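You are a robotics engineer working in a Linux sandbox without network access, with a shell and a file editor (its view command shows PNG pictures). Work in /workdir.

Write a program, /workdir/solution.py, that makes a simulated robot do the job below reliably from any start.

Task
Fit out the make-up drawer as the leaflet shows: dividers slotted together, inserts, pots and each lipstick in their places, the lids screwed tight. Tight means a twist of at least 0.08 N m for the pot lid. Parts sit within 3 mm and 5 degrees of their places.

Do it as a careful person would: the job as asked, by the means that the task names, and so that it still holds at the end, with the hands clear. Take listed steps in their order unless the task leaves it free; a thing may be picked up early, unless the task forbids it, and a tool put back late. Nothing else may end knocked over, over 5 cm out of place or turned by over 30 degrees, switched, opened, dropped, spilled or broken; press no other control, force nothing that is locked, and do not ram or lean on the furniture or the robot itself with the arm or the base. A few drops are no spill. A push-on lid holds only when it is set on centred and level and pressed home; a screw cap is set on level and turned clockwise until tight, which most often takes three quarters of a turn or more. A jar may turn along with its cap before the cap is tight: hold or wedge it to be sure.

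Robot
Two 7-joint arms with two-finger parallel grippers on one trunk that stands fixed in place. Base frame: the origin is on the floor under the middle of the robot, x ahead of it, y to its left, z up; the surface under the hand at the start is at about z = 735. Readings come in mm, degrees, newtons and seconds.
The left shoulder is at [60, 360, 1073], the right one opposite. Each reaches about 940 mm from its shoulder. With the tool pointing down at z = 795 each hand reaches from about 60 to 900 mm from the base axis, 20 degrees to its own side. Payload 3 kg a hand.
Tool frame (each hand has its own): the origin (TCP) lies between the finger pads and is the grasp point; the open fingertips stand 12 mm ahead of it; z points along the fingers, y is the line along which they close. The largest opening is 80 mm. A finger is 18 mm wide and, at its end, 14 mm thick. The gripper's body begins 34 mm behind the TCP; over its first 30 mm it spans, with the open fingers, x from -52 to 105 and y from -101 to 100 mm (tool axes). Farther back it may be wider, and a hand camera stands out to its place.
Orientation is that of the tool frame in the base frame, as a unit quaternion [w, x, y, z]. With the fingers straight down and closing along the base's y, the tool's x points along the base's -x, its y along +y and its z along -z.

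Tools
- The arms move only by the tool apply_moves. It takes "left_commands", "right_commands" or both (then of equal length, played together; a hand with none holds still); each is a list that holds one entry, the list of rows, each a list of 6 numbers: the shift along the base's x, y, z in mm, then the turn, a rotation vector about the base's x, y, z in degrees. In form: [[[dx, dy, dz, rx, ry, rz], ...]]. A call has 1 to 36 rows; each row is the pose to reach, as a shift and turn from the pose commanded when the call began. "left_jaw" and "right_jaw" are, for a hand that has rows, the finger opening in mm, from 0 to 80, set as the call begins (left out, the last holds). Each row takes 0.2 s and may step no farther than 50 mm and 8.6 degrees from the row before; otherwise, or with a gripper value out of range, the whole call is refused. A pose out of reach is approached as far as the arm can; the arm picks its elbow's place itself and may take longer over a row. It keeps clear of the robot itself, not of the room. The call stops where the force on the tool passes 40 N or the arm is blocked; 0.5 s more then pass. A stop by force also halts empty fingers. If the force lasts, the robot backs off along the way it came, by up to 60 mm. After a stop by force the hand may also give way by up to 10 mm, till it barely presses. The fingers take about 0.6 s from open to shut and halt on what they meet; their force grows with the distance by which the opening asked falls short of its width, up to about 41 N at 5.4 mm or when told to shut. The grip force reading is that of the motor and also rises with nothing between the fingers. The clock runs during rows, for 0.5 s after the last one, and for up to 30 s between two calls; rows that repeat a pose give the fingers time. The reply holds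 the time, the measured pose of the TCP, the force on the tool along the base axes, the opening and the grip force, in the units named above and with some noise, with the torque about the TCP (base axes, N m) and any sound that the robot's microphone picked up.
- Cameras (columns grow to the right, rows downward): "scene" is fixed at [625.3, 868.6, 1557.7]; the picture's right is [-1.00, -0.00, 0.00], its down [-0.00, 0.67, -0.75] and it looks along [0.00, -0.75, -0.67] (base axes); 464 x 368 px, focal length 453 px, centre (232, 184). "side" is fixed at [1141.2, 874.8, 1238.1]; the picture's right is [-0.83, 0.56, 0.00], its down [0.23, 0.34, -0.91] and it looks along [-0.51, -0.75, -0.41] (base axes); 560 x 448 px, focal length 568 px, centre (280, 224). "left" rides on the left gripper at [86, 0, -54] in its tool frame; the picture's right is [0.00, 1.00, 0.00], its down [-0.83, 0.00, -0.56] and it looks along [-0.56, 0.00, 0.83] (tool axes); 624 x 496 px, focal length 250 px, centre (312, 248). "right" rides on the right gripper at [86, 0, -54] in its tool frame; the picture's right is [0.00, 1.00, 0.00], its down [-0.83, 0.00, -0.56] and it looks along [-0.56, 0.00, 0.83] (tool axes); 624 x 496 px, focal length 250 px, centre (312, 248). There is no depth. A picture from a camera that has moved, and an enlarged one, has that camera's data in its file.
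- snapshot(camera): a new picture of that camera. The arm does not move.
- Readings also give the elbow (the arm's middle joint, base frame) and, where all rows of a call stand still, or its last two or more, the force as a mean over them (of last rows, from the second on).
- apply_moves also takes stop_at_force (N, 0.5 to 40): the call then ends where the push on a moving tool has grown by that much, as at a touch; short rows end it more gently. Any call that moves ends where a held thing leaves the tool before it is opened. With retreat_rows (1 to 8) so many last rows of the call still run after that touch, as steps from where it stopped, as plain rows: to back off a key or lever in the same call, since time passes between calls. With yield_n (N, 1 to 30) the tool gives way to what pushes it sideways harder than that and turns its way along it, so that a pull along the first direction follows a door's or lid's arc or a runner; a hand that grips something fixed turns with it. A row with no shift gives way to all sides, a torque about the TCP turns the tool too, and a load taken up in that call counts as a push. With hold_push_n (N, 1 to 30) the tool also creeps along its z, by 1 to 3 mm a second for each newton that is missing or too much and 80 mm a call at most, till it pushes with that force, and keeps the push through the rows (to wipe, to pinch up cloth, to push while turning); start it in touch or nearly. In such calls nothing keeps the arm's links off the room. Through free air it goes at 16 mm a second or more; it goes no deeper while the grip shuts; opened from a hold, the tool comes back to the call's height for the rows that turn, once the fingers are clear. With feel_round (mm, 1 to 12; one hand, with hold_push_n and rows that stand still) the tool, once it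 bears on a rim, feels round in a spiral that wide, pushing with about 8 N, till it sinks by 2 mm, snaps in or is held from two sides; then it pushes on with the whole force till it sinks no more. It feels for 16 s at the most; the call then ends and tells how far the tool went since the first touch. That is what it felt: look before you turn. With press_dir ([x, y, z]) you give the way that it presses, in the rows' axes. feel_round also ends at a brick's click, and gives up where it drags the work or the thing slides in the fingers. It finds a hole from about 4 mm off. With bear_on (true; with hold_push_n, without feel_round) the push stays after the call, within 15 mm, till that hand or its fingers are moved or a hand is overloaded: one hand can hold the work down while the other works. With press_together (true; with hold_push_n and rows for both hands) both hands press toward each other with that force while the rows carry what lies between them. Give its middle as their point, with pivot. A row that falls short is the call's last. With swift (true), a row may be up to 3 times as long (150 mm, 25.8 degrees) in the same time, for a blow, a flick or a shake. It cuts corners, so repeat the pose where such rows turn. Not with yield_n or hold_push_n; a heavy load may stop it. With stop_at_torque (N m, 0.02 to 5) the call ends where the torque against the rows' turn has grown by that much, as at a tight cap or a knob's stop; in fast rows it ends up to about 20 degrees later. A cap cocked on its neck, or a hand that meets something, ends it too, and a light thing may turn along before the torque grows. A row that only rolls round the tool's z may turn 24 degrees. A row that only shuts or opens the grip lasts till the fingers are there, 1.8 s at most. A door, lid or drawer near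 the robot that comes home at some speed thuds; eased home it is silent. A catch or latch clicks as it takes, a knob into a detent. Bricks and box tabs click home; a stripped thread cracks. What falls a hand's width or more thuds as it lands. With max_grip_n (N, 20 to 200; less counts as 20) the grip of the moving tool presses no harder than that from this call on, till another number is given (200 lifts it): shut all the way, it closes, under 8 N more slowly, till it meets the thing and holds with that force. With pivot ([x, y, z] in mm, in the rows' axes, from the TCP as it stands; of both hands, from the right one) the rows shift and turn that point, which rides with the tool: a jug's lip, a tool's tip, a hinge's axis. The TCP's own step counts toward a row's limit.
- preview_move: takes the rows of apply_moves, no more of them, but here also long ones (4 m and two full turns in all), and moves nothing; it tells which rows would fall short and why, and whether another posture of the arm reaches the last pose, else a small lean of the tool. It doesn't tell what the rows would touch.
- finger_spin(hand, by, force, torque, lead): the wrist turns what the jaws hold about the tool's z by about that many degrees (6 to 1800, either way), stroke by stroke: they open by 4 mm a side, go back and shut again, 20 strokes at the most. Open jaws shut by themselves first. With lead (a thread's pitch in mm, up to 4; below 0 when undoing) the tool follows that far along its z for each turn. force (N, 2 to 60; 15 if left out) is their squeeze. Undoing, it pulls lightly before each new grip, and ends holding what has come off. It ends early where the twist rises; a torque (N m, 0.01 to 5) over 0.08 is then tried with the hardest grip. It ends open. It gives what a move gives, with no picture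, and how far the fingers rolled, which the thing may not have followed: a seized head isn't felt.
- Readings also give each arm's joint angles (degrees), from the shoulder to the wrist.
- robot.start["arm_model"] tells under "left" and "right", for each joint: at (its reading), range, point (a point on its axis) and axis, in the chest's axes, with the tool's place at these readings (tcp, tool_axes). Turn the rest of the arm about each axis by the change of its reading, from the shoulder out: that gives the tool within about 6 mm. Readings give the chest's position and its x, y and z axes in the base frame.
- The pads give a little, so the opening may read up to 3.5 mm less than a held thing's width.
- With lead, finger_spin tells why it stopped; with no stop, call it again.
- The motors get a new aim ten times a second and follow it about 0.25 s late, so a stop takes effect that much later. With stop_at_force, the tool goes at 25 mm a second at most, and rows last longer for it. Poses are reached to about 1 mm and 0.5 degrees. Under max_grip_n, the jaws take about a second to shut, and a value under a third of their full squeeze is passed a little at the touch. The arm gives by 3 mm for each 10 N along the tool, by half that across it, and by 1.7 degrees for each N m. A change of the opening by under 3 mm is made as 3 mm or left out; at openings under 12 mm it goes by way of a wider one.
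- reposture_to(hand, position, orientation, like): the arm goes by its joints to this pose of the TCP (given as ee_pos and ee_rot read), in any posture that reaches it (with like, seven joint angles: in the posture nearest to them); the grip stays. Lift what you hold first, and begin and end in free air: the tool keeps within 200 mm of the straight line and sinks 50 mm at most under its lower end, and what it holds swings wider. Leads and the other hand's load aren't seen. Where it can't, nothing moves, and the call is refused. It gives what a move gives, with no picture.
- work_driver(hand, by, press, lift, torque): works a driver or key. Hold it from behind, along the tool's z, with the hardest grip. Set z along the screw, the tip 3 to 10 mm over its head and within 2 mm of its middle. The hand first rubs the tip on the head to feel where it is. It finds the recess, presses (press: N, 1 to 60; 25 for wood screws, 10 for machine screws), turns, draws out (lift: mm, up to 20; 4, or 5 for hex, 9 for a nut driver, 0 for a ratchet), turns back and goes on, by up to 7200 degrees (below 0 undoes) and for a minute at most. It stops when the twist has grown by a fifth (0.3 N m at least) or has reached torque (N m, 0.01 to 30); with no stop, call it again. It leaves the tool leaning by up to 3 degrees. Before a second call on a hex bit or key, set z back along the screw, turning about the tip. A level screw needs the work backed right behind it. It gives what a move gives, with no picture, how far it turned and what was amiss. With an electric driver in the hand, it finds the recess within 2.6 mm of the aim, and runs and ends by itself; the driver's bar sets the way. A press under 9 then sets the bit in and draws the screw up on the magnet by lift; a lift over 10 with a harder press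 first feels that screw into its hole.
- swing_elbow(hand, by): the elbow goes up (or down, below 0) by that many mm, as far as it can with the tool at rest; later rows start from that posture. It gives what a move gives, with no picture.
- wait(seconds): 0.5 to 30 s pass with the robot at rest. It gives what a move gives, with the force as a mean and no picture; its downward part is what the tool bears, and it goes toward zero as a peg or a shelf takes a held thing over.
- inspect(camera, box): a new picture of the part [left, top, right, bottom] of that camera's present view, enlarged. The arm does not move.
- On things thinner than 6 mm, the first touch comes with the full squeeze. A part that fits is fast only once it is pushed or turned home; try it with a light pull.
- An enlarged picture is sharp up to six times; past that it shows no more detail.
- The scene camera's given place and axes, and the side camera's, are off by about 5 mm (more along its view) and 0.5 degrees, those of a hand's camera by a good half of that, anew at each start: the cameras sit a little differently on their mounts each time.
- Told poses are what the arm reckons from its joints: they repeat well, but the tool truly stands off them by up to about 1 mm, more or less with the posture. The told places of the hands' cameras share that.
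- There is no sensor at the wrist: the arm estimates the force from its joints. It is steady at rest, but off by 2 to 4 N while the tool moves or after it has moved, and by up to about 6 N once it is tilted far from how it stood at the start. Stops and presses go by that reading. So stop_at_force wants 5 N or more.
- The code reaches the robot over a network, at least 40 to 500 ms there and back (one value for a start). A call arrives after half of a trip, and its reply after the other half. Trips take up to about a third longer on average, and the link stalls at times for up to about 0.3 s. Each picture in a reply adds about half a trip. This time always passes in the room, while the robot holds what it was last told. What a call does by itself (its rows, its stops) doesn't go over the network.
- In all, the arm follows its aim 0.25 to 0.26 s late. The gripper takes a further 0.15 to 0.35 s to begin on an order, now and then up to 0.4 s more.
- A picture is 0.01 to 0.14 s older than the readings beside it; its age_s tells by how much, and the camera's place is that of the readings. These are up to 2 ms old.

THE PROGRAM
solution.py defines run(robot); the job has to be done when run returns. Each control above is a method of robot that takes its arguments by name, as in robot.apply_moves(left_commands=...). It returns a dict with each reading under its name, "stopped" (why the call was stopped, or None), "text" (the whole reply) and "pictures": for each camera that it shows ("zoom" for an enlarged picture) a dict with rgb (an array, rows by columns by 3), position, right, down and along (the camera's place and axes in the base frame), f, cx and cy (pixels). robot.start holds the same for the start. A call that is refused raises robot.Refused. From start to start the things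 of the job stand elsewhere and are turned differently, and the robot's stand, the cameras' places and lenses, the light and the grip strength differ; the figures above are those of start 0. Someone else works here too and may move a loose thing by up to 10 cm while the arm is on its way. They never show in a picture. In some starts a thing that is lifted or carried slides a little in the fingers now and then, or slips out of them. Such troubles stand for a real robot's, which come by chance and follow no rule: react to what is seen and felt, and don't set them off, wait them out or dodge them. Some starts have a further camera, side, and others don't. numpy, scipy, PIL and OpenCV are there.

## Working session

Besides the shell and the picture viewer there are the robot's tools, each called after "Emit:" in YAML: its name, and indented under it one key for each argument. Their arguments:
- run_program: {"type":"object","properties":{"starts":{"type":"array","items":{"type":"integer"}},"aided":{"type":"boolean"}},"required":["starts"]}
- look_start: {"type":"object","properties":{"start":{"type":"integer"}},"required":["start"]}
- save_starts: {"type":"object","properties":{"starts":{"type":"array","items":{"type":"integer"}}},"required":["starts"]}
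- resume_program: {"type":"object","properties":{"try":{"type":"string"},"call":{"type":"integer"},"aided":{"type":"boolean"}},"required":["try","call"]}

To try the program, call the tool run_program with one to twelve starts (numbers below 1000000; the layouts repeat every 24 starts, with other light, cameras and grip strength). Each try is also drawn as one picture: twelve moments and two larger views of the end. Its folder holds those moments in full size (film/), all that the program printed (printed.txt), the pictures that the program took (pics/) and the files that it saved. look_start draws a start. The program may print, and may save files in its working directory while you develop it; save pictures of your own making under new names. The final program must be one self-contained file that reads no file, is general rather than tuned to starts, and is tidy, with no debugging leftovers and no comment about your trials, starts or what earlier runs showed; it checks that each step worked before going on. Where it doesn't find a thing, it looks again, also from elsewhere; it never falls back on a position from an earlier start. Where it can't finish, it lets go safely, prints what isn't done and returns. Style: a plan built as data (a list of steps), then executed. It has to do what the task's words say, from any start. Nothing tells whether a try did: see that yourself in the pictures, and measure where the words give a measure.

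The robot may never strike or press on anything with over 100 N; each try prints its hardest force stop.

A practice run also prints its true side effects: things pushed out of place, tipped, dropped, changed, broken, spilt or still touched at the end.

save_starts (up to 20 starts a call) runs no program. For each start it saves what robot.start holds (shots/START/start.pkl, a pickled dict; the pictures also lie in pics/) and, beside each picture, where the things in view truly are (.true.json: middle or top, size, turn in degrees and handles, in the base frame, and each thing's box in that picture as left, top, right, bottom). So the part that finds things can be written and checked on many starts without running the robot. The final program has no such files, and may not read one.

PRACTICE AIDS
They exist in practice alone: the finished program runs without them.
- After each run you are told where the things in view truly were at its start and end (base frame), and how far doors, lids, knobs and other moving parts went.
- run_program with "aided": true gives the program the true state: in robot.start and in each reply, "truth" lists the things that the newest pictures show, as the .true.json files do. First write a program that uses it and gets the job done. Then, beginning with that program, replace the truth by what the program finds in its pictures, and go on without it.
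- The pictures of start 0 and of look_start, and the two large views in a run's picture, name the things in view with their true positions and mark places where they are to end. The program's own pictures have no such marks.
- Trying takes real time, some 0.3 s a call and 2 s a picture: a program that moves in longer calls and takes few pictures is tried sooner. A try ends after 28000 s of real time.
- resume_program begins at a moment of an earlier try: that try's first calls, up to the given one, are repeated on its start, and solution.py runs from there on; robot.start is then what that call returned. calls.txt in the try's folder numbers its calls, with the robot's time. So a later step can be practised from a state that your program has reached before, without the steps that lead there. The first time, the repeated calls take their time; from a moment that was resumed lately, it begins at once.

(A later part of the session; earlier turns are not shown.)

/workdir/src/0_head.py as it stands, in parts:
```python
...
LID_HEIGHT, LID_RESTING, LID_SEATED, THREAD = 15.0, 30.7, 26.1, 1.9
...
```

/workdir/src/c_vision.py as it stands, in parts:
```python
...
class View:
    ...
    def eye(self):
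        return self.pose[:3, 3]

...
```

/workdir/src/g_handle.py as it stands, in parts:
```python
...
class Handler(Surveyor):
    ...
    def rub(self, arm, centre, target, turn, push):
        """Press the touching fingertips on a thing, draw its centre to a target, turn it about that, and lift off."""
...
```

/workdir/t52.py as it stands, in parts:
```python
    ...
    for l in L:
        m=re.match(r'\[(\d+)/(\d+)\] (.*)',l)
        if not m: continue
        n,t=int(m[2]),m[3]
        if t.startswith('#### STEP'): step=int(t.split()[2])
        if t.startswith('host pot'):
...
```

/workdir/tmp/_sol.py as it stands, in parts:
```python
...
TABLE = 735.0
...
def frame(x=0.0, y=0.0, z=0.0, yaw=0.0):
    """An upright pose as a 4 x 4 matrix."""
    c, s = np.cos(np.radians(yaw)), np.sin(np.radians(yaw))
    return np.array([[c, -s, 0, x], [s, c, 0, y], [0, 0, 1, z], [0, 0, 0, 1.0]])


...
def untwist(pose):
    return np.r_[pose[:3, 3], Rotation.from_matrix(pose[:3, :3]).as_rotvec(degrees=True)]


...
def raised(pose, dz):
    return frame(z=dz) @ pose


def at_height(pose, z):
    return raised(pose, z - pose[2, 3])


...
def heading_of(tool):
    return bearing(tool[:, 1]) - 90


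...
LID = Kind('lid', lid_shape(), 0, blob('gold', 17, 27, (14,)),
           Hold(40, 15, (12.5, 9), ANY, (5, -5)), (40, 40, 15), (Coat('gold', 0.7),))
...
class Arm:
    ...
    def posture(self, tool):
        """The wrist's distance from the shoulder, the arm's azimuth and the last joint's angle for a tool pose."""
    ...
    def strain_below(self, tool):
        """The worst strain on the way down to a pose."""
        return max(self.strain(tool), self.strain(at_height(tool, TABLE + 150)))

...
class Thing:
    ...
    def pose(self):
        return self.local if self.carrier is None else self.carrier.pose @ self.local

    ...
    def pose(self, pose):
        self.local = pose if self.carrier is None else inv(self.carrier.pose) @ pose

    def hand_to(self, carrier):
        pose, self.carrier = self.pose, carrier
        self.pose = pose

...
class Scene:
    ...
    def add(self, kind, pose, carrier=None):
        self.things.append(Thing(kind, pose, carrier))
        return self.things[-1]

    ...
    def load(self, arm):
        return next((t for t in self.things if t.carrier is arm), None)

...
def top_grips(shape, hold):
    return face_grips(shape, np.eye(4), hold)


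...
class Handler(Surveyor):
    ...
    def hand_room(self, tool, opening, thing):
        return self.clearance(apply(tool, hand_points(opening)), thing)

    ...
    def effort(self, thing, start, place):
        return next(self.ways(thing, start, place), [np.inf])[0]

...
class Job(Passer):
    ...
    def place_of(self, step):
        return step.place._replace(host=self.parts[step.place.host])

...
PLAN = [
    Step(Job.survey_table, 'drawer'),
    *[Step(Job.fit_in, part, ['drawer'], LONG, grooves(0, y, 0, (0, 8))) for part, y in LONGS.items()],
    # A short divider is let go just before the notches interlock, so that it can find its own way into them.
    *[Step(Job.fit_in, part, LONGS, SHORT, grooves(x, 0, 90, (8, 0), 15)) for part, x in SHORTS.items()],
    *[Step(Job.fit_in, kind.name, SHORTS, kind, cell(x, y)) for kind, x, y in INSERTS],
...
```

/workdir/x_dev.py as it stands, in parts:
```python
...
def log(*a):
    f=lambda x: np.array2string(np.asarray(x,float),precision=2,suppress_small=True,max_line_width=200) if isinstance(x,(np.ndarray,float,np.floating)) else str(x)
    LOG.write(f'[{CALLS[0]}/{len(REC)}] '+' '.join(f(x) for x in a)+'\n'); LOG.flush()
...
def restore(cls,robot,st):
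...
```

```bash
cd /workdir; cat src/f_scene.py | sed -n 1,140p; grep -n "LID\b\|LID_\|^POT\|Hold(" src/b_shapes.py
```

```text
# ---------------------------------------------------------------- what is where

class Thing:
    """A thing on the table. It rides along with its carrier, which is an arm, another thing or nothing.

    Once it is held, way tells how, gripped how it sat in the hand, and origin which arm took it up, and where."""

    def __init__(self, kind, pose, carrier=None):
        self.kind, self.shape, self.carrier = kind, kind.shape, carrier
        self.pose, self.views, self.failed_grips, self.tries = pose, [], [], 0
        self.way = self.gripped = self.origin = None

    @property
    def pose(self):
        return self.local if self.carrier is None else self.carrier.pose @ self.local

    @pose.setter
    def pose(self, pose):
        self.local = pose if self.carrier is None else inv(self.carrier.pose) @ pose

    def hand_to(self, carrier):
        pose, self.carrier = self.pose, carrier
        self.pose = pose

    @property
    def corners(self):
        return apply(self.pose, self.shape.corners)

    @property
    def outline(self):
        return hull(self.corners)


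class Scene:
    """The two arms and all that is known of the things around them. table is the outline of what stood on it."""

    def __init__(self, robot):
        self.robot = robot
        self.arms = [Arm(robot, 'left'), Arm(robot, 'right')]
        self.things, self.missing = [], []
        self.drawer = self.leaflet = self.rack = self.rack_home = self.table = None

    def add(self, kind, pose, carrier=None):
        self.things.append(Thing(kind, pose, carrier))
        return self.things[-1]

    def bodies(self, *without):
        return [(t.shape, t.pose) for t in self.things if t not in without]

    def loose(self):
        """The parts that stand on the table."""
        return [t for t in self.things if t.carrier is None and t.kind.hold]

    def riders(self, holder):
        return [t for t in self.things if t.carrier is holder]

    def forget(self, thing):
        """Count a thing as missing, so that it is sought anew around where it was."""
        thing.hand_to(None)
        self.things.remove(thing)
        self.missing.append(thing)

    def lose(self, *things):
        for thing in things:
            self.forget(thing)
        raise Trouble('not where it was: ' + ', '.join(t.kind.name for t in things))

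    # ---- moving about

    def clearance(self, points, *without):
        """How near any of the points come to the table or to a thing."""
        least = points[:, 2].min() - TABLE
        for thing in self.things:
            if thing not in without and not isinstance(thing.carrier, Arm):
                corners = thing.corners
                near = points[((points > corners.min(0) - 25) & (points < corners.max(0) + 25)).all(1)]
                if len(near):
                    least = min(least, -thing.shape.depth(thing.pose, near).max())
        return least

    def other(self, arm):
        return self.arms[self.arms[0] is arm]

    def load(self, arm):
        return next((t for t in self.things if t.carrier is arm), None)

    def park(self, arm):
        if norm(arm.pose[:3, 3] - arm.parking[:3, 3]) > 20:
            self.route(arm, arm.parking)

    def travel(self, arm, target, jaw=None):
        """Take an arm to a pose, with the other one out of its way."""
        self.park(self.other(arm))
        self.route(arm, target, jaw)

    def route(self, arm, target, jaw=None):
        try:
            self.cross(arm, target, jaw)
        except FellShort:
            log('UNWIND', arm.side)
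            arm.unwind()
            self.cross(arm, target, jaw)

    def cross(self, arm, target, jaw):
        """Rise, cross at the lowest height that clears everything, even if a held divider swings, and come down."""
        held = self.load(arm)
        skin = hand_points(80 if held is None else round(arm.width))
        if held:
            skin = np.vstack([skin, apply(held.local, held.shape.corners)])
        lowest = min(apply(arm.pose, skin)[:, 2].min() - arm.pose[2, 3], apply(target, skin)[:, 2].min() - target[2, 3])
        if held and held.kind in DIVIDERS:
            swung = [twist([0, 0, 0, 0, swing, 0]) @ held.local for swing in (-35, 35)]
            skin = np.vstack([skin] + [apply(pose, held.shape.corners) for pose in swung])
        for height in TABLE - lowest + np.array([84, 120, 150, 180, 230, 290]):
            start, end = (at_height(p, max(p[2, 3], height)) for p in (arm.pose, target))
            swept = np.vstack([apply(p, skin) for p in arm.line(start, end, 25, 6)])
            if self.leaflet and self.clearance(swept) > 10:
                break
        if start[2, 3] > arm.pose[2, 3] + 3:
            arm.go(start)
        arm.go(end, jaw=jaw)
        arm.raise_elbow()
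        if end[2, 3] > target[2, 3]:
            arm.go(target)

    def viewpoint(self, arm, target, height, turn=0.0):
        """A pose that the arm can take, at about that height and heading, to look at a point; None if there is none."""
        azimuth = bearing(target - arm.shoulder)
        for share, pitch, lift in itertools.product((1, 0.6, 0), (-12, 0, 12, 24), (0, 60)):
            tool = arm.aimed(target, height + lift, azimuth + share * turn, pitch)
            if arm.strain(tool) < 2 and self.clearance(apply(tool, hand_points(80))) > 25 and arm.reaches([tool]):
                return tool
        return None

    def glance(self, arm, target, height, turn=0.0, points=None):
        """A list with the picture from such a viewpoint, empty if there is none."""
        self.park(self.other(arm))
        tool = self.viewpoint(arm, target, height, turn)
170:            Hold(4, 28, (17, 10), ENDS, (45,)), (259, 4, 28), BEECH)
172:             Hold(4, 28, (17, 10), ENDS, (12,)), (195, 4, 28), BEECH)
174:             Hold(57, 38, (18, 8), SQUARE), (57, 57, 38), (Coat('teal'),))
176:           Hold(57, 36, (20, 7), SQUARE), (57, 57, 32), (Coat('purple'),))
178:             Hold(57, 36, (18, 7), SQUARE), (57, 57, 33), (Coat('pale', 0.45),))
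179:POT = Kind('pot', pot_shape(), 90, blob('pink', 24, 43, (25, 14)),
180:           Hold(32, 36, (8.5,), DIAGONAL), (55, 55, 26), (Coat('pink'),))
181:LID = Kind('lid', lid_shape(), 0, blob('gold', 17, 27, (14,)),
182:           Hold(40, 15, (12.5, 9), ANY, (5, -5)), (40, 40, 15), (Coat('gold', 0.7),))
185:         Hold(16, 50, (19, 13), SQUARE), (17, 17, 50), (Coat(colour, 0.7, 18), Coat('gold', 0.35, 0, 18)))
188:STOCK = ((POT, 4), (CADDY, 1), (PAD, 1), (STAND, 1), (RED, 1), (ORANGE, 1), (BLUE, 1), (BLACK, 1), (LID, 4))
```

```bash
cd /workdir; cat tmp/phase.py; cat tmp/unw.py; sed -n 140,347p src/f_scene.py | grep -n "def " ; cat mk.py
```

```text
import sys; sys.path.insert(0,'/workdir/tmp')
from unw import *
prof=list(zip(np.linspace(19.2,19.75,8),np.linspace(14.5,13.7,8)))
for k in K:
    eye=k['pose'][:3,3]-k['lid'][:3,3]; P=k['pot']
    mid=np.degrees(np.arctan2(eye[1],eye[0])-np.arctan2(P[1,0],P[0,0]))
    out=[]
    for c in (-28,0,28):
        a=mid+c+np.arange(-22.5,22.5,0.1); u=np.log(8+unwrap(k,prof,a).astype(float).mean((0,2))); w=np.hanning(len(a))
        u-=np.polyval(np.polyfit(a-mid,u,2),a-mid)
        z=(u*w*np.exp(1j*32*np.radians(a))).sum()/w.sum(); out.append(f'{np.degrees(np.angle(z))/32:6.2f} ({abs(z):.3f})')
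    D=k['drawer']; print(f"{k['name']:18}",'pot %6.2f'%((np.degrees(np.arctan2(P[1,0],P[0,0])-np.arctan2(D[1,0],D[0,0]))+45)%90-45),*out)
import sys,pickle,cv2,numpy as np
K=pickle.load(open(f'/workdir/runs/{sys.argv[1]}/kn.pkl','rb'))
def unwrap(k,prof,a):
    L=k['lid'].copy(); P=k['pot']; yaw=np.arctan2(P[1,0],P[0,0])
    pts=np.array([[np.r_[L[0,3]+r*np.cos(t+yaw),L[1,3]+r*np.sin(t+yaw),L[2,3]+z] for t in np.radians(a)] for r,z in prof])
    q=(pts-k['pose'][:3,3])@k['pose'][:3,:3]; uv=(k['c']+k['f']*q[...,:2]/q[...,2:]).astype(np.float32)
    return cv2.remap(k['rgb'],uv[...,0],uv[...,1],cv2.INTER_CUBIC)
if __name__=='__main__':
    prof=[(r,14.8) for r in np.linspace(18,19,8)]+list(zip(np.linspace(19,19.9,14),np.linspace(14.8,13.5,14)))+[(19.9,z) for z in np.linspace(13.5,8,24)]
    rows=[]
    for k in K:
        eye=k['pose'][:3,3]-k['lid'][:3,3]; P=k['pot']
        if k is K[0]: mid=round(np.degrees(np.arctan2(eye[1],eye[0])-np.arctan2(P[1,0],P[0,0])))
        u=unwrap(k,prof,mid+np.arange(-110,110,1/7)).astype(np.float32).mean(2)
        u=u-cv2.GaussianBlur(u,(0,0),sigmaX=25,sigmaY=0.1)
        u=np.clip(128+u*14,0,255).astype(np.uint8); u=cv2.resize(u,None,fx=1,fy=1.5); cv2.putText(u,k['name'],(2,60),0,0.5,255,1); rows+=[u,np.zeros((3,u.shape[1]),np.uint8)]
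    cv2.imwrite('/workdir/tmp/a.png',np.vstack(rows))
7:    def nearest_arm(self, point):
16:    def find_drawer(self):
28:    def overview(self, arm):
35:    def calibrate(self, arm, views):
45:    def survey(self):
62:    def candidates(self, kind, views, half, count):
70:    def find_leaflet(self, views):
77:    def find_rack(self, views):
87:    def fit_holder(self, holder, pose, views, sigma, spans):
95:    def find(self, kind, views, count):
104:    def take_stock(self):
115:    def search_host(self, host, views, radius):
123:    def sight_host(self, arm, host, views):
147:    def check_drawer(self):
152:    def gone(self, things, views):
158:    def free_slots(self, *without):
162:    def seek(self, kind, centre, *hunches):
182:    def admit(self, kind, pose, views):
192:    def seek_missing(self):
200:    def seek_everywhere(self, kind):
#!/usr/bin/env python3
"""build solution.py: src + dev tails, or without tails the final program (log lines stripped)"""
import sys,glob
parts=[open(f).read().strip('\n') for f in sorted(glob.glob('/workdir/src/*.py'))]
src='\n\n\n'.join(parts)+'\n'
if not sys.argv[1:]:
    src=''.join(l for l in src.splitlines(True) if not l.lstrip().startswith('log(') and not l.rstrip().endswith('# DEV'))
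for t in sys.argv[1:]: src+='\n\n'+open(t).read()
open('/workdir/solution.py','w').write(src); compile(src,'solution.py','exec'); print(len(src.splitlines()),'lines')
```

Emit:
save_starts:
  starts: [59]

```text
shots/59: start.pkl, pics/000_scene.true.json, pics/000_right.true.json, pics/000_left.true.json, pics/000_side.true.json
```

```bash
cd /workdir; ls runs/055_start35; cat > tmp/off.py <<'EOF'
import sys,pickle,glob,time,os
import numpy as np
os.chdir('/workdir/tmp')
src='\n\n\n'.join(open(f).read() for f in sorted(glob.glob('/workdir/src/*.py')))+'\n'+open('/workdir/x_dev.py').read()
exec(compile(src,'/workdir/tmp/_sol.py','exec'),globals()); open('/workdir/tmp/_sol.py','w').write(src)
def marks(run): return pickle.load(open(f'/workdir/runs/{run}/rec.pkl','rb'))['marks']
def filled(survey_run,mark='end'):
    """a scene with all but the lids in the drawer of another layout"""
    sc=restore(Job,None,marks(survey_run)[mark][1]); sc.parts={'drawer':sc.drawer}; sc.done=set()
    for s in PLAN[1:17]:
        t=next(t for t in sc.things if t.kind is s.kind and t not in sc.parts.values())
        t.hand_to(sc.parts[s.place.host]); t.local=s.place.pose; sc.parts[s.part]=t
    return sc
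EOF
cat > tmp/o1.py <<'EOF'
exec(open('/workdir/tmp/off.py').read())
m=marks('055_start35'); print({k:v[0] for k,v in m.items()})
sc=filled('055_start35',list(m)[-1])
print(untwist(sc.drawer.pose),untwist(sc.leaflet.pose))
lids=[t for t in sc.things if t.kind is LID]
place=sc.place_of(PLAN[17])
print('pot',place.host.pose[:3,3])
for l in lids:
    t=time.time(); print(l.pose[:3,3],sc.effort(l,l.pose,None),sc.effort(l,l.pose,place),time.time()-t)
l=lids[0]
rows=[]
for arm in sc.arms:
  for g in top_grips(LID.shape,LID.hold):
    for turn in range(0,360,45):
        goal=place.pose@frame(yaw=turn); leave=place.host.pose@goal@g.pose
        st,az,roll=arm.posture(leave)
        if st<730:
            rows.append((arm.side,g.pitch,g.depth,round(heading_of(leave)),round(st),round(arm.posture(at_height(leave,TABLE+150))[0]),round(roll),round(arm.strain_below(leave),1),round(sc.hand_room(leave,43,l),1),round(sc.hand_room(raised(leave,4),43,l),1),g.pose[:3,3].round(1).tolist()))
seen=set()
for r in sorted(rows,key=lambda r:-r[8]):
    if r[:4] not in seen: seen.add(r[:4]); 
    else: continue
    if len(seen)<45: print(r)
EOF
python3 tmp/o1.py
```

```text
calls.txt
film
film.png
log.txt
pics
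printed.txt
rec.pkl
solution.py
{'s0': 2, 's1': 82, 's2': 113, 's3': 144, 's4': 173, 's5': 203, 'end': 233}
[ 7.01217461e+02  9.48048738e+01  7.35728255e+02 -1.93887875e-01
  3.43062698e-02 -1.40630497e+02] [ 8.82535353e+02  1.96949336e+01  7.35000000e+02  3.04469336e-07
 -2.19202243e-07 -1.32441104e+02]
pot [816.04395251 106.2253254  741.42476084]
[554.09396491 242.03880977 735.        ] 0.825 3.452965967076283 0.6745800971984863
[488.74004283 199.38918903 734.99999997] 0.825 3.504289996470508 0.7859413623809814
[603.69497148 297.57786067 734.99999995] 0.825 3.490271643135627 0.5247621536254883
[708.06770825 406.14625646 735.00000007] 0.825 3.5650690729577827 0.47791552543640137
('left', 14, 9, -6, 665, 657, 14, np.float64(0.2), np.float64(1.5), np.float64(1.5), [-6.9, 0.0, 20.1])
('left', -14, 9, -186, 665, 657, -166, np.float64(0.4), np.float64(1.5), np.float64(1.5), [6.9, 0.0, 20.1])
('left', 7, 9, -6, 686, 680, 13, np.float64(1.3), np.float64(1.1), np.float64(1.3), [-6.0, 0.0, 19.3])
('left', -7, 9, -186, 686, 680, -167, np.float64(1.5), np.float64(1.1), np.float64(1.3), [6.0, 0.0, 19.3])
('left', 0, 12.5, -6, 710, 706, 13, inf, np.float64(0.7), np.float64(0.7), [-5.0, 0.0, 14.8])
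('left', 7, 12.5, -6, 686, 681, 13, np.float64(1.3), np.float64(0.7), np.float64(1.2), [-5.7, 0.0, 15.8])
('left', 0, 9, -6, 709, 706, 13, inf, np.float64(0.7), np.float64(1.3), [-5.0, 0.0, 18.3])
('left', -7, 12.5, -186, 686, 681, -167, np.float64(1.6), np.float64(0.7), np.float64(1.2), [5.7, 0.0, 15.8])
('left', 0, 12.5, -186, 710, 706, -167, inf, np.float64(0.7), np.float64(0.7), [5.0, 0.0, 14.8])
('left', 0, 9, -186, 709, 706, -167, inf, np.float64(0.7), np.float64(1.3), [5.0, 0.0, 18.3])
('left', 21, 9, -6, 646, 636, 14, 0.0, np.float64(0.2), np.float64(1.4), [-7.8, 0.0, 20.7])
('left', -21, 9, -186, 646, 636, -166, np.float64(0.2), np.float64(0.2), np.float64(1.4), [7.8, 0.0, 20.7])
('left', 14, 12.5, -6, 666, 658, 14, np.float64(0.3), np.float64(0.0), np.float64(1.2), [-6.5, 0.0, 16.6])
('left', -14, 12.5, -186, 666, 658, -166, np.float64(0.5), np.float64(0.0), np.float64(1.2), [6.5, 0.0, 16.6])
('left', 21, 12.5, -6, 648, 637, 14, 0.0, np.float64(-1.1), np.float64(0.6), [-7.2, 0.0, 17.2])
('left', 28, 9, -6, 632, 618, 15, 0.0, np.float64(-1.1), np.float64(1.0), [-8.7, 0.0, 21.1])
('left', -21, 12.5, -186, 648, 637, -166, np.float64(0.2), np.float64(-1.1), np.float64(0.6), [7.2, 0.0, 17.2])
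('left', -28, 9, -186, 632, 618, -165, np.float64(0.1), np.float64(-1.1), np.float64(1.0), [8.7, 0.0, 21.1])
('left', 28, 12.5, -6, 633, 619, 15, 0.0, np.float64(-2.5), np.float64(-0.5), [-7.8, 0.0, 17.6])
('left', -28, 12.5, -186, 633, 619, -165, np.float64(0.1), np.float64(-2.5), np.float64(-0.5), [7.8, 0.0, 17.6])
('left', -28, 9, 84, 701, 694, 96, np.float64(4.3), np.float64(-2.6), np.float64(-0.3), [-1.3, 0.0, 21.1])
('left', 28, 9, -96, 701, 694, -84, np.float64(2.1), np.float64(-2.6), np.float64(-0.3), [1.3, 0.0, 21.1])
('left', -21, 9, 84, 703, 697, 98, np.float64(4.5), np.float64(-3.3), np.float64(-0.9), [-2.2, 0.0, 20.7])
('left', 21, 9, -96, 703, 697, -82, np.float64(2.2), np.float64(-3.3), np.float64(-0.9), [2.2, 0.0, 20.7])
('left', 14, 9, -96, 704, 699, -81, np.float64(2.2), np.float64(-4.1), np.float64(-4.1), [-6.9, 0.0, 20.1])
('left', 14, 9, 84, 729, 725, 107, inf, np.float64(-4.1), np.float64(-4.1), [-6.9, 0.0, 20.1])
('left', -14, 9, -96, 729, 725, -73, inf, np.float64(-4.1), np.float64(-4.1), [6.9, 0.0, 20.1])
('left', -14, 9, 84, 704, 699, 99, np.float64(4.7), np.float64(-4.1), np.float64(-4.1), [6.9, 0.0, 20.1])
('left', -28, 12.5, 84, 702, 694, 96, np.float64(4.3), np.float64(-4.4), np.float64(-2.1), [-2.2, 0.0, 17.6])
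('left', 28, 12.5, -96, 702, 694, -84, np.float64(2.1), np.float64(-4.4), np.float64(-2.1), [2.2, 0.0, 17.6])
('left', 7, 9, -96, 708, 704, -79, inf, np.float64(-4.6), np.float64(-4.6), [-6.0, 0.0, 19.3])
('left', 7, 9, 84, 721, 718, 105, inf, np.float64(-4.6), np.float64(-4.6), [-6.0, 0.0, 19.3])
('left', -7, 9, -96, 721, 718, -75, inf, np.float64(-4.6), np.float64(-4.6), [6.0, 0.0, 19.3])
('left', -7, 9, 84, 708, 704, 101, inf, np.float64(-4.6), np.float64(-4.6), [6.0, 0.0, 19.3])
('left', 7, 12.5, -96, 708, 704, -79, inf, np.float64(-4.9), np.float64(-4.4), [-5.7, 0.0, 15.8])
('left', 7, 12.5, 84, 722, 718, 105, inf, np.float64(-4.9), np.float64(-4.4), [-5.7, 0.0, 15.8])
('left', -7, 12.5, -96, 722, 718, -75, inf, np.float64(-4.9), np.float64(-4.4), [5.7, 0.0, 15.8])
('left', -7, 12.5, 84, 708, 704, 101, inf, np.float64(-4.9), np.float64(-4.4), [5.7, 0.0, 15.8])
('left', 0, 12.5, -96, 713, 709, -77, inf, np.float64(-5.0), np.float64(-5.0), [-5.0, 0.0, 14.8])
('left', 0, 12.5, 84, 716, 712, 103, inf, np.float64(-5.0), np.float64(-5.0), [-5.0, 0.0, 14.8])
('left', 14, 12.5, -96, 705, 700, -81, np.float64(2.2), np.float64(-5.0), np.float64(-3.8), [-6.5, 0.0, 16.6])
('left', 14, 12.5, 84, 729, 725, 107, inf, np.float64(-5.0), np.float64(-3.8), [-6.5, 0.0, 16.6])
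('left', 0, 9, -96, 713, 709, -77, inf, np.float64(-5.0), np.float64(-5.0), [-5.0, 0.0, 18.3])
('left', 0, 9, 84, 715, 712, 103, inf, np.float64(-5.0), np.float64(-5.0), [-5.0, 0.0, 18.3])
```

```bash
cd /workdir; cat > tmp/ph2.py <<'EOF'
exec(open('/workdir/tmp/off.py').read())
import re
run,lo,hi=sys.argv[1],int(sys.argv[2]),int(sys.argv[3])
R=pickle.load(open(f'/workdir/runs/{run}/rec.pkl','rb'))['rec']
prof=list(zip(np.linspace(19.2,19.75,8),np.linspace(14.5,13.7,8)))
n=0
for line in open(f'/workdir/runs/{run}/log.txt'):
    m=re.match(r'\[(\d+)/(\d+)\] (.*)',line)
    if not m: continue
    i=int(m[2]); txt=m[3]
    if txt.startswith('#### STEP'): part=' '.join(txt.split()[3:6]); 
    if txt.startswith('pot '): n+=1
    if not lo<=n<=hi: continue
    if txt.startswith('rub'): print('      ',txt[:24])
    if txt.startswith('#### STEP'): print(txt[:45])
    if not txt.startswith('pot '): continue
    r=R[i-1]; sc=restore(Job,None,R[i]['state']); lid=sc.parts[part]; P=lid.carrier.pose; L=lid.pose.copy(); L[2,3]=P[2,3]+LID_SEATED
    rgb=cv2.imdecode(r['jpg'],1); pose=r['pose']; eye=pose[:3,3]-L[:3,3]; yaw=np.arctan2(P[1,0],P[0,0])
    mid=np.degrees(np.arctan2(eye[1],eye[0])-yaw); out=[]
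    for c in (-28,0,28):
        a=mid+c+np.arange(-22.5,22.5,0.1)
        pts=np.array([np.c_[L[0,3]+rr*np.cos(np.radians(a)+yaw),L[1,3]+rr*np.sin(np.radians(a)+yaw),np.full(len(a),L[2,3]+z)] for rr,z in prof])
        q=(pts-pose[:3,3])@pose[:3,:3]; uv=(r['centre']+r['f']*q[...,:2]/q[...,2:]).astype(np.float32)
        u=np.log(8+cv2.remap(rgb,uv[...,0],uv[...,1],cv2.INTER_CUBIC).astype(float).mean((0,2))); w=np.hanning(len(a))
        u-=np.polyval(np.polyfit(a-mid,u,2),a-mid)
        z=(u*w*np.exp(1j*32*np.radians(a))).sum()/w.sum(); out.append(f'{np.degrees(np.angle(z))/32:6.2f} ({abs(z):.3f})')
    v=txt.replace('[',' ').replace(']',' ').split()
    print('pot',v[1],v[2],v[6],'\t',*out)
EOF
python3 tmp/ph2.py 073_start61 8 43; python3 tmp/ph2.py 073_start66 4 24
```

```text
pot 0.54 -1.12 -4.01 	  -3.03 (0.060)   3.40 (0.006)  -5.30 (0.006)
       rub left 7 -88. 10 off [
pot 0.6 -0.82 -4.39 	   5.43 (0.058)  -1.66 (0.005)   2.40 (0.013)
       rub left 7 -88. 10 off [
pot 0.21 -1.16 -3.51 	   0.63 (0.056)  -4.74 (0.005)  -1.73 (0.007)
#### STEP 19 back left lid tighten cpu 131 MB
pot 0.14 -0.38 -3.95 	   0.60 (0.044)   0.48 (0.019)  -5.34 (0.021)
       rub left 7 -22 24 off [ 
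pot 0.13 -0.39 -4.88 	  -3.32 (0.037)  -2.89 (0.017)   1.70 (0.019)
       rub left 8 -22 24 off [ 
pot 0.74 -0.56 -4.44 	  -4.31 (0.045)  -4.02 (0.020)   0.91 (0.012)
       rub left 7 -22 24 off [ 
#### STEP 20 back left lid square_up cpu 133 
pot 1.16 -0.8 -3.99 	  -4.49 (0.043)  -4.02 (0.019)   1.03 (0.016)
       rub left 7 12.99 6 off [
pot 0.86 -1.13 -2.96 	  -4.21 (0.046)  -3.89 (0.021)   1.66 (0.016)
       rub left 7 11.96 6 off [
pot 0.36 -0.4 -1.86 	  -4.29 (0.046)  -4.06 (0.015)   0.53 (0.013)
       rub left 7 10.86 6 off [
pot 0.34 -0.66 -0.81 	  -4.34 (0.045)  -3.96 (0.016)   0.86 (0.013)
       rub left 7 9.81 6 off [-
pot -0.62 0.11 0.67 	  -4.59 (0.039)  -4.05 (0.020)   0.88 (0.013)
       rub left 7 8.33 6 off [0
pot -0.64 -0.03 0.83 	  -4.54 (0.043)  -4.20 (0.019)   0.83 (0.018)
       rub left 7 8.17 6 off [-
pot -0.75 0.08 0.76 	  -4.62 (0.048)  -4.03 (0.020)   0.93 (0.016)
       rub left 7 8.24 6 off [0
pot -0.56 0.15 1.23 	  -4.54 (0.041)  -4.48 (0.014)   0.96 (0.021)
       rub left 14 -2.73 24 off
pot 0.64 -0.77 0.88 	  -4.54 (0.051)  -4.10 (0.017)   1.19 (0.011)
       rub left 7 8.12 6 off [0
pot -0.5 -0.45 2.3 	  -4.41 (0.041)  -4.02 (0.019)   1.04 (0.019)
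       rub left 7 -3.8 24 off [
#### STEP 18 back left lid screw_down cpu 141
pot 0.08 -1.34 2.63 	  -4.59 (0.040)  -2.91 (0.005)   1.99 (0.012)
       rub left 7 -72. 10 off [
pot -0.09 -0.88 -3.34 	  -4.99 (0.047)   1.39 (0.004)   3.27 (0.012)
       rub left 7 -88. 10 off [
pot 0.43 -1.04 -4.07 	  -4.26 (0.055)   1.69 (0.009)   4.68 (0.009)
       rub left 7 -88. 10 off [
pot -0.06 -0.22 -5.76 	  -4.51 (0.056)   1.73 (0.002)   3.90 (0.011)
       rub left 7 -88. 10 off [
pot -0.08 -0.4 -5.64 	  -4.62 (0.060)  -1.01 (0.005)   3.60 (0.008)
#### STEP 19 back left lid tighten cpu 145 MB
pot -0.15 0.25 -5.73 	  -4.85 (0.038)  -4.39 (0.015)  -0.61 (0.008)
       rub left 7 -22 24 off [ 
pot 0.4 -0.6 -4.32 	  -5.36 (0.044)  -4.77 (0.019)  -0.37 (0.007)
       rub left 7 -22 24 off [ 
pot 0.73 -0.98 -3.57 	   5.16 (0.046)   5.04 (0.017)  -0.50 (0.020)
       rub left 8 -22 24 off [ 
#### STEP 20 back left lid square_up cpu 148 
pot 0.83 -1. -3.47 	   4.17 (0.047)   4.55 (0.022)  -1.51 (0.024)
       rub left 7 12.47 6 off [
pot 1.47 -1.4 -2.49 	   3.98 (0.052)   4.29 (0.026)  -1.70 (0.022)
       rub left 7 11.49 6 off [
pot 0.38 0.39 -0.96 	   3.88 (0.043)   4.43 (0.018)  -2.57 (0.013)
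       rub left 7 9.96 6 off [ 
pot 0.13 0.63 0.02 	   3.78 (0.049)   4.33 (0.018)  -1.45 (0.014)
       rub left 7 8.98 6 off [ 
pot -0.08 0.6 0.8 	   4.00 (0.039)   4.40 (0.012)  -1.91 (0.017)
       rub left 14 8.2 6 off [ 
pot 0.88 -0.7 2.12 	   4.20 (0.040)   4.18 (0.016)  -1.27 (0.018)
       rub left 14 -3.62 24 off
pot 0.66 -1.45 2.01 	   3.76 (0.051)   4.17 (0.021)  -2.38 (0.014)
       rub left 8 -3.51 24 off 
pot 0.88 -1.45 2.15 	   3.59 (0.058)   4.01 (0.023)  -1.61 (0.012)
       rub left 7 -3.65 24 off 
pot 1.26 -0.78 2.1 	   3.53 (0.042)   3.79 (0.023)  -2.02 (0.013)
       rub left 7 -3.6 24 off [
pot 1.59 -0.91 2.25 	   3.41 (0.053)   3.69 (0.019)  -2.29 (0.016)
       rub left 7 -3.75 24 off 
#### STEP 18 back left lid screw_down cpu 157
pot 1.49 -1.68 0.77 	   5.27 (0.045)  -1.19 (0.004)   0.80 (0.006)
       rub left 7 -80. 10 off [
pot -1.12 -0.09 -3.3 	   4.03 (0.049)   3.17 (0.001)   0.63 (0.007)
       rub left 7 -88. 10 off [
pot -0.27 -0.84 -5.56 	  -2.49 (0.007)   1.07 (0.003)  -5.26 (0.002)
       rub left 0 -280 10 off [
pot 0.11 -0.43 -6.45 	   4.58 (0.007)  -4.39 (0.003)   1.22 (0.003)
#### STEP 19 back left lid tighten cpu 142 MB
pot 0.14 0.05 -5.92 	   0.43 (0.066)   3.26 (0.006)  -2.34 (0.007)
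       rub left 0 -22 24 off [ 
pot -0.17 -0.35 -5.46 	   0.38 (0.067)   4.45 (0.003)  -2.78 (0.006)
       rub left 0 -22 24 off [ 
pot -0.55 -0.36 -4.8 	   0.52 (0.068)   3.65 (0.003)  -2.21 (0.010)
       rub left 0 -22 24 off [ 
#### STEP 20 back left lid square_up cpu 144 
pot -0.95 -0.79 -3.65 	   0.36 (0.072)   3.31 (0.003)  -2.81 (0.008)
       rub left -1 12.65 6 off 
pot -0.16 -1.12 -2.01 	   0.40 (0.075)   2.87 (0.003)  -2.88 (0.009)
       rub left 0 11.01 6 off [
pot -1.06 -0.5 -0.91 	   0.86 (0.080)   1.40 (0.002)  -2.46 (0.011)
       rub left 0 9.91 6 off [0
pot 0.62 0.66 1.7 	  -0.07 (0.073)   1.25 (0.003)  -3.00 (0.010)
       rub left 0 -3.2 24 off [
pot 0.2 -0.97 1.4 	  -0.03 (0.070)  -5.51 (0.004)  -2.85 (0.008)
       rub left 0 -2.9 24 off [
pot 0.22 -1.22 1.15 	   0.16 (0.072)   1.40 (0.003)  -3.40 (0.012)
       rub left 0 -2.65 24 off 
pot -0.5 -0.13 1.1 	   0.16 (0.078)   3.60 (0.004)  -2.55 (0.007)
       rub left 0 -2.6 24 off [
pot -0.56 -0.66 0.59 	   0.46 (0.070)   5.18 (0.001)  -2.64 (0.006)
       rub left 0 8.41 6 off [0
pot -0.42 -0.35 1.41 	   0.06 (0.071)   1.73 (0.004)  -3.23 (0.009)
       rub left 0 -2.91 24 off 
pot -0.31 -1.38 1.22 	   0.37 (0.073)   3.48 (0.002)  -2.03 (0.009)
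       rub left 0 -2.72 24 off 
#### STEP 18 back left lid screw_down cpu 151
pot -0.82 0.03 0.4 	   4.86 (0.007)  -4.97 (0.001)  -1.39 (0.003)
       rub left 0 -280 10 off [
pot -0.63 -0.95 -5.13 	  -5.11 (0.009)  -4.37 (0.002)   2.85 (0.001)
#### STEP 19 back left lid tighten cpu 154 MB
pot -0.51 -0.68 -4.81 	   0.18 (0.064)   4.30 (0.005)  -3.00 (0.006)
       rub left 0 -22 24 off [ 
pot -0.63 -1.2 -3.7 	   0.25 (0.071)   2.80 (0.004)  -3.40 (0.010)
       rub left 0 -22 24 off [ 
pot -0.84 -1.27 -3.25 	   0.25 (0.065)   3.68 (0.004)  -3.46 (0.008)
       rub left 0 -22 24 off [ 
#### STEP 20 back left lid square_up cpu 157 
pot -1. -1.29 -3.34 	   0.39 (0.070)   3.63 (0.005)  -3.19 (0.008)
       rub left 0 12.34 6 off [
```

```bash
cd /workdir; cat > tmp/st.py <<'EOF'
import re,glob,sys,numpy as np
for d in sorted(glob.glob(f'runs/{sys.argv[1]}_start*')):
    last=rub=None; firm=[]; soft=[]; ends=[]; step=''; cnt=0
    for line in open(d+'/log.txt'):
        t=line.split('] ',1)[-1]
        if t.startswith('#### STEP'):
            if 'square_up' in step and last: ends.append((cnt,last))
            step=t; cnt=0; rub=None
        if 'square_up' not in step: continue
        v=t.replace('[',' ').replace(']',' ').split()
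        if t.startswith('pot '):
            p=(float(v[1]),float(v[2]),float(v[6]))
            if rub: (firm if rub[1]>20 else soft).append((rub[0],round(p[2]-last[2],1)))
            last=p; rub=None
        if t.startswith('rub'): rub=(float(v[3]),float(v[4])); cnt+=1
    print(d,'\n firm',' '.join(f'{a:.1f}>{b}' for a,b in firm[:22]),'\n soft',' '.join(f'{a:.0f}>{b}' for a,b in soft[:24]),'\n ends',ends[:5])
EOF
python3 tmp/st.py 073; grep -h FINAL runs/073_start6[0-6]/log.txt | grep pot | cut -c1-70
```

```text
runs/073_start59 
 firm  
 soft  
 ends []
runs/073_start60 
 firm -3.4>-0.7 -2.7>-2.6 -6.5>-6.2 -5.9>-5.6 -4.7>-3.9 
 soft 15>8.2 15>2.9 12>1.4 10>6.3 14>5.8 8>3.6 0>-0.0 14>8.6 
 ends [(3, (-0.18, 0.82, -1.4)), (4, (-0.2, -0.18, -1.22)), (4, (-0.16, 0.47, -1.22)), (2, (-0.57, 0.91, -0.71))]
runs/073_start61 
 firm -2.7>-0.3 -3.6>-0.1 -3.5>0.1 -3.6>-0.0 -3.6>0.1 -3.1>-0.3 -2.9>0.2 -3.0>0.1 -3.4>-0.0 -3.3>0.3 -3.6>-0.2 -3.4>-0.5 -2.5>0.8 -3.4>-0.2 -3.1>-0.7 -3.1>-0.1 -4.0>0.5 -4.5>-0.1 -4.4>-0.1 -2.5>0.5 -3.1>-0.2 -2.9>-0.1 
 soft 13>1.0 12>1.1 11>1.1 10>1.5 8>0.2 8>-0.1 8>0.5 8>1.4 12>1.0 11>1.5 10>1.0 9>0.8 8>1.3 12>2.1 10>1.2 9>0.1 9>0.6 8>0.5 8>0.6 12>0.7 12>1.5 10>1.0 9>1.1 8>1.0 
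 ends [(10, (-0.5, -0.45, 2.3)), (10, (1.59, -0.91, 2.25)), (10, (1.02, -0.26, 1.69)), (10, (1.37, -0.53, 1.36)), (10, (1.09, -1.55, 1.54))]
runs/073_start62 
 firm -4.2>-4.7 -4.5>-4.3 -4.9>-4.5 -3.1>-2.5 
 soft 14>7.6 15>3.9 11>1.4 10>3.7 15>4.8 10>4.2 15>7.6 
 ends [(2, (0.68, -0.32, -2.02)), (4, (0.62, -1.34, -1.3)), (3, (0.25, -1.57, -1.14)), (2, (-0.25, -0.28, -0.87))]
runs/073_start63 
 firm -3.7>-3.2 -3.5>-3.4 -3.1>-3.0 -6.1>-5.6 
 soft 10>3.3 0>-0.1 14>6.7 15>6.2 9>1.2 15>6.8 8>3.9 
 ends [(3, (-0.17, 0.28, -1.14)), (2, (0.35, -0.53, -1.32)), (3, (1.14, -0.15, -1.39)), (3, (-0.3, -0.35, -1.03))]
runs/073_start64 
 firm -4.1>-4.0 -5.5>-4.8 -2.6>-2.3 -3.1>-1.1 -6.1>-6.2 
 soft 14>3.1 11>4.5 0>-0.1 13>5.1 8>3.1 15>7.1 14>6.0 8>1.1 9>4.1 
 ends [(4, (0.63, -0.27, -1.44)), (3, (0.77, -0.93, -0.77)), (2, (0.28, -0.38, -1.21)), (5, (-0.0, -0.87, -1.62))]
runs/073_start65 
 firm -6.2>-5.7 -3.4>-3.1 -5.5>-5.5 -2.9>-2.2 
 soft 13>4.4 8>4.2 0>-0.1 14>7.1 0>0.0 15>5.2 10>5.1 15>7.3 
 ends [(4, (0.47, -0.5, -1.05)), (3, (-0.29, 0.71, -1.18)), (3, (0.7, -1.08, -1.41)), (2, (0.43, -1.2, -0.78))]
runs/073_start66 
 firm -3.2>-0.3 -2.9>-0.2 -2.6>-0.0 -2.6>-0.5 -2.9>-0.2 -3.2>0.0 -3.2>-0.4 -2.8>-0.1 -2.7>-0.1 -2.6>-0.5 -3.0>-0.1 -2.9>-0.7 -3.9>-0.7 -3.1>-0.5 -3.2>-0.4 -2.8>-0.1 -2.7>0.0 -2.7>0.4 -3.1>-0.8 -4.4>-0.7 -3.7>0.4 -4.0>0.3 
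 soft 13>1.6 11>1.1 10>2.6 8>0.8 12>1.3 11>1.7 9>2.0 8>2.5 13>2.0 11>0.8 10>1.7 8>0.7 8>1.7 14>2.3 12>2.1 9>2.1 8>2.3 12>1.9 10>4.0 14>1.5 12>1.7 11>2.8 8>2.5 13>1.8 
 ends [(10, (-0.31, -1.38, 1.22)), (10, (0.17, -0.43, 2.99)), (10, (0.01, -1.04, 1.15)), (10, (0.76, 0.93, 3.06)), (10, (-1.14, -0.83, 1.37))]
[1114/327] FINAL back left pot [-0.22 -0.81 -2.33] 0.78 264 [0.96 0.38
[1114/327] FINAL back right pot [-0.49 -0.5  -0.99] 0.98 255 [ 0.73  0
[1114/327] FINAL front left pot [-0.57 -0.32 -0.92] 0.82 188 [0.14 0.1
[1114/327] FINAL front right pot [-0.75  1.17 -0.77] 0.98 133 [ 0.32  
[3773/891] FINAL back left pot [-1.9   1.83  0.78] 1. 109 [-0.26  0.23
[3773/891] FINAL back right pot [-0.17  0.89  0.4 ] 0.8 212 [-0.29  0.
[3773/891] FINAL front left pot [-0.88  1.02  1.8 ] 0.89 247 [-0.08  0
[3773/891] FINAL front right pot [-1.51  1.49  1.56] 0.58 306 [ 1.18  
[1101/329] FINAL back left pot [-0.81  0.43 -1.81] 0.97 159 [0.51 0.56
[1101/329] FINAL back right pot [-2.03 -0.54 -1.26] 0.72 147 [ 0.86  1
[1101/329] FINAL front left pot [-1.14  1.43 -1.12] 0.74 221 [ 1.28 -0
[1101/329] FINAL front right pot [-0.56  0.3  -1.24] 0.68 286 [ 1.02 -
[1228/362] FINAL back left pot [-0.84  0.36 -1.24] 0.91 145 [0.83 0.51
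[1228/362] FINAL back right pot [-0.18  0.91 -1.23] 0.85 170 [ 0.13  0
[1228/362] FINAL front left pot [-2.03  0.11 -0.6 ] 0.73 217 [1.54 0.8
[1228/362] FINAL front right pot [-0.56  1.25 -1.88] 0.57 286 [ 2.06 -
[1340/383] FINAL back left pot [-1.16  0.78 -1.39] 0.87 170 [-0.26  0.
[1340/383] FINAL back right pot [-0.75  1.73 -1.57] 0.81 177 [-0.38  0
[1340/383] FINAL front left pot [-0.89  0.73 -0.78] 0.91 223 [0.47 1.7
[1340/383] FINAL front right pot [ 1.22  0.98 -2.8 ] 0.79 281 [-0.07 -
[1119/331] FINAL back left pot [-1.11  0.95 -0.94] 0.99 135 [-0.22  0.
[1119/331] FINAL back right pot [-0.32 -0.01 -2.45] 0.78 219 [ 0.11  0
[1119/331] FINAL front left pot [-1.87  1.09 -0.93] 0.97 217 [0.57 0.2
[1119/331] FINAL front right pot [-1.68  1.33 -2.26] 0.74 274 [ 0.97 -
[4239/988] FINAL back left pot [-0.4   0.45  0.08] 0.99 170 [0.38 0.66
[4239/988] FINAL back right pot [-1.49 -0.22  0.86] 0.75 143 [ 0.59  0
[4239/988] FINAL front left pot [-1.15  0.17  1.77] 0.82 234 [ 1.06 -0
[4239/988] FINAL front right pot [-1.44  1.49 -0.18] 0.52 302 [ 1.41  
```

```bash
cd /workdir; cat > tmp/o2.py <<'EOF'
exec(open('/workdir/tmp/off.py').read())
sc=filled('055_start35')
lids=[t for t in sc.things if t.kind is LID]
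place=sc.place_of(PLAN[17]); pot=place.host; l=lids[0]
for dx,dy,dyaw in [(0,0,0),(-0.02,-0.22,-0.38),(1,0,0),(0,1,0),(-1,0,0),(0,-1,0),(1,1,0),(-1,1,0),(1,-1,0),(-1,-1,0),(2,2,0),(-2,2,0),(2,-2,0),(-2,-2,0)]:
    pot.local=PLAN[13].place.pose@frame(dx,dy,0,dyaw); print(dx,dy,dyaw,round(sc.effort(l,l.pose,place),2))
pot.local=PLAN[13].place.pose
for yaw in (90,180,270):
    pot.local=PLAN[13].place.pose@frame(yaw=yaw); print(yaw,round(sc.effort(l,l.pose,place),2))
print(l.pose, pot.local)
EOF
python3 tmp/o2.py; sed -n 100,188p src/b_shapes.py
```

```text
0 0 0 3.45
-0.02 -0.22 -0.38 3.44
1 0 0 3.72
0 1 0 3.49
-1 0 0 3.48
0 -1 0 3.41
1 1 0 inf
-1 1 0 3.52
1 -1 0 3.68
-1 -1 0 3.44
2 2 0 inf
-2 2 0 5.94
2 -2 0 inf
-2 -2 0 5.94
90 3.45
180 3.45
270 3.45
[[ 1.00000000e+00 -1.08403616e-14 -8.34240912e-11  5.54093965e+02]
 [ 1.08403702e-14  1.00000000e+00  1.02817350e-10  2.42038810e+02]
 [ 8.34240912e-11 -1.02817350e-10  1.00000000e+00  7.35000000e+02]
 [ 0.00000000e+00  0.00000000e+00  0.00000000e+00  1.00000000e+00]] [[-1.8369702e-16  1.0000000e+00  0.0000000e+00 -9.6000000e+01]
 [-1.0000000e+00 -1.8369702e-16  0.0000000e+00  6.4000000e+01]
 [ 0.0000000e+00  0.0000000e+00  1.0000000e+00  6.0000000e+00]
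 [ 0.0000000e+00  0.0000000e+00  0.0000000e+00  1.0000000e+00]]
            solids.append(Solid(rectangle(-10, 10, *sorted((s * (opening / 2 + y0), s * (opening / 2 + y1)))), z0, z1))
    if whole:
        solids += [Solid(rectangle(-54, 108, -27, 27), -130, -44), Solid(disc(85, 12), -290, -130)]
    return Shape(solids)


@lru_cache
def hand_points(opening):
    """Points on the skin of the gripper, its camera and the wrist, in the tool frame."""
    half = opening / 2
    section = [(0, -4), (0, 4), *np.linspace((0, 12), (14, 12), 5), (14.5, 4), *np.linspace((14.5, -8), (27, -26), 5)]
    finger = [(x, s * (half + y), z) for s in (-1, 1) for x in np.linspace(-9, 9, 6) for y, z in section]
    body = itertools.product((-19, -6, 6, 19), np.linspace(-101, 101, 21), (-34, -100))
    profile = [*np.linspace((76, -59), (94, -48), 4), *np.linspace((98, -53), (110, -69), 4),
               *lattice((-28, -40, -52), [-44.5])]
    camera = [(x, y, z) for y in (-22, -11, 0, 11, 22) for x, z in profile]
    wrist = [(x, y, z) for x, y in disc(85, 12) for z in (-130, -180, -230)]
    return np.array(finger + list(body) + camera + wrist, float)


def lattice(x, y):
    return np.array(list(itertools.product(x, y)), float)


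def blob(colour, inside, outside, heights):
    """Marks of a body that has one colour within a radius and not beyond another."""
    core = np.vstack([disc(inside * k / 3, 4 * k) for k in (1, 2, 3)])
    return [(colour, z, core, 1 / len(heights)) for z in heights] + [(colour, heights[0], disc(outside), -1)]


def leaflet_marks():
    """Pale paper around three rows of three drawings."""
    marks = [('pale', z, lattice(range(-195, 200, 15), [0.577 * z]), 0.25) for z in (12, 86)]
    for z in (47, 123, 199):
        paper = lattice((-200, -190, -76, -60, 60, 76, 190, 200), [0.577 * z])
        drawings = lattice((-136, 0, 136), (-8, 8)) + [0, 0.577 * z]
        marks += [('pale', z, paper, 0.2), ('pale', z, drawings, -0.36)]
    return marks


def rack_marks():
    comb = [(x, y) for y in RACK_SLOTS for x in range(-120, 121, 12) if abs(x) < 90 or y > 0]
    around = [(x, y) for x in (-112, 112) for y in RACK_SLOTS[:3]] + list(lattice(range(-60, 61, 30), (-105, 105)))
    return [('wood', z, np.array(comb, float), 1 / 2) for z in (34, 22)] + [('wood', 34, np.array(around, float), -0.7)]


def stand_marks():
    bars = [(a, b) for a in (-25.5, 0, 25.5) for b in range(-24, 25, 6)]
    return [('pale', 36, np.array(bars + [(b, a) for a, b in bars]), 1.3), ('pale', 36, square(13.5), -0.4),
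            ('pale', 36, disc(46), -1)]


def lipstick_marks(colour):
    return blob(colour, 5, 16, (46, 35, 24)) + [('gold', 6, disc(7, 8), 0.4)]


# period: the turn after which a thing looks the same, 0 if it is round.
# marks: (colour, height, points, weight) that tell it from its surroundings when it stands on the table.
# hold: the width and top of the part to grip from above, how deep to grip, at which headings, how far off its middle.
# box: the size of the block at its foot that can be gripped from any other side.
# coats: the colours that it shows however it lies, on what share of its skin, between which heights.
Kind = namedtuple('Kind', 'name shape period marks hold box coats', defaults=(None,) * 4)
Hold = namedtuple('Hold', 'width top depths headings offsets', defaults=((0,),))
Coat = namedtuple('Coat', 'colour share low high', defaults=(0.8, 0, 99))
ENDS, SQUARE, DIAGONAL, ANY = (0, 180), range(0, 360, 90), range(45, 360, 90), range(0, 360, 45)
BEECH = (Coat('lit wood', 0.55), Coat('wood', 0.45))
DRAWER = Kind('drawer', drawer_shape(), 360)
LEAFLET = Kind('leaflet', leaflet_shape(), 360, leaflet_marks())
RACK = Kind('rack', rack_shape(), 360, rack_marks())
LONG = Kind('long divider', divider_shape(129.5, COLUMNS, np.eye(4)), 180, None,
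            Hold(4, 28, (17, 10), ENDS, (45,)), (259, 4, 28), BEECH)
SHORT = Kind('short divider', divider_shape(97.5, ROWS, twist([0, 0, DIVIDER_HEIGHT, 180, 0, 0])), 180, None,
             Hold(4, 28, (17, 10), ENDS, (12,)), (195, 4, 28), BEECH)
CADDY = Kind('pin caddy', caddy_shape(), 90, blob('teal', 26, 44, (36, 22)),
             Hold(57, 38, (18, 8), SQUARE), (57, 57, 38), (Coat('teal'),))
PAD = Kind('ring pad', pad_shape(), 180, blob('purple', 25, 44, (32, 20)),
           Hold(57, 36, (20, 7), SQUARE), (57, 57, 32), (Coat('purple'),))
STAND = Kind('lipstick stand', stand_shape(), 360, stand_marks(),
             Hold(57, 36, (18, 7), SQUARE), (57, 57, 33), (Coat('pale', 0.45),))
POT = Kind('pot', pot_shape(), 90, blob('pink', 24, 43, (25, 14)),
           Hold(32, 36, (8.5,), DIAGONAL), (55, 55, 26), (Coat('pink'),))
LID = Kind('lid', lid_shape(), 0, blob('gold', 17, 27, (14,)),
           Hold(40, 15, (12.5, 9), ANY, (5, -5)), (40, 40, 15), (Coat('gold', 0.7),))
RED, ORANGE, BLACK, BLUE = (
    Kind(f'{colour} lipstick', lipstick_shape(), 90, lipstick_marks(colour),
         Hold(16, 50, (19, 13), SQUARE), (17, 17, 50), (Coat(colour, 0.7, 18), Coat('gold', 0.35, 0, 18)))
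    for colour in ('red', 'orange', 'black', 'blue'))
DIVIDERS = (LONG, SHORT)
STOCK = ((POT, 4), (CADDY, 1), (PAD, 1), (STAND, 1), (RED, 1), (ORANGE, 1), (BLUE, 1), (BLACK, 1), (LID, 4))
```

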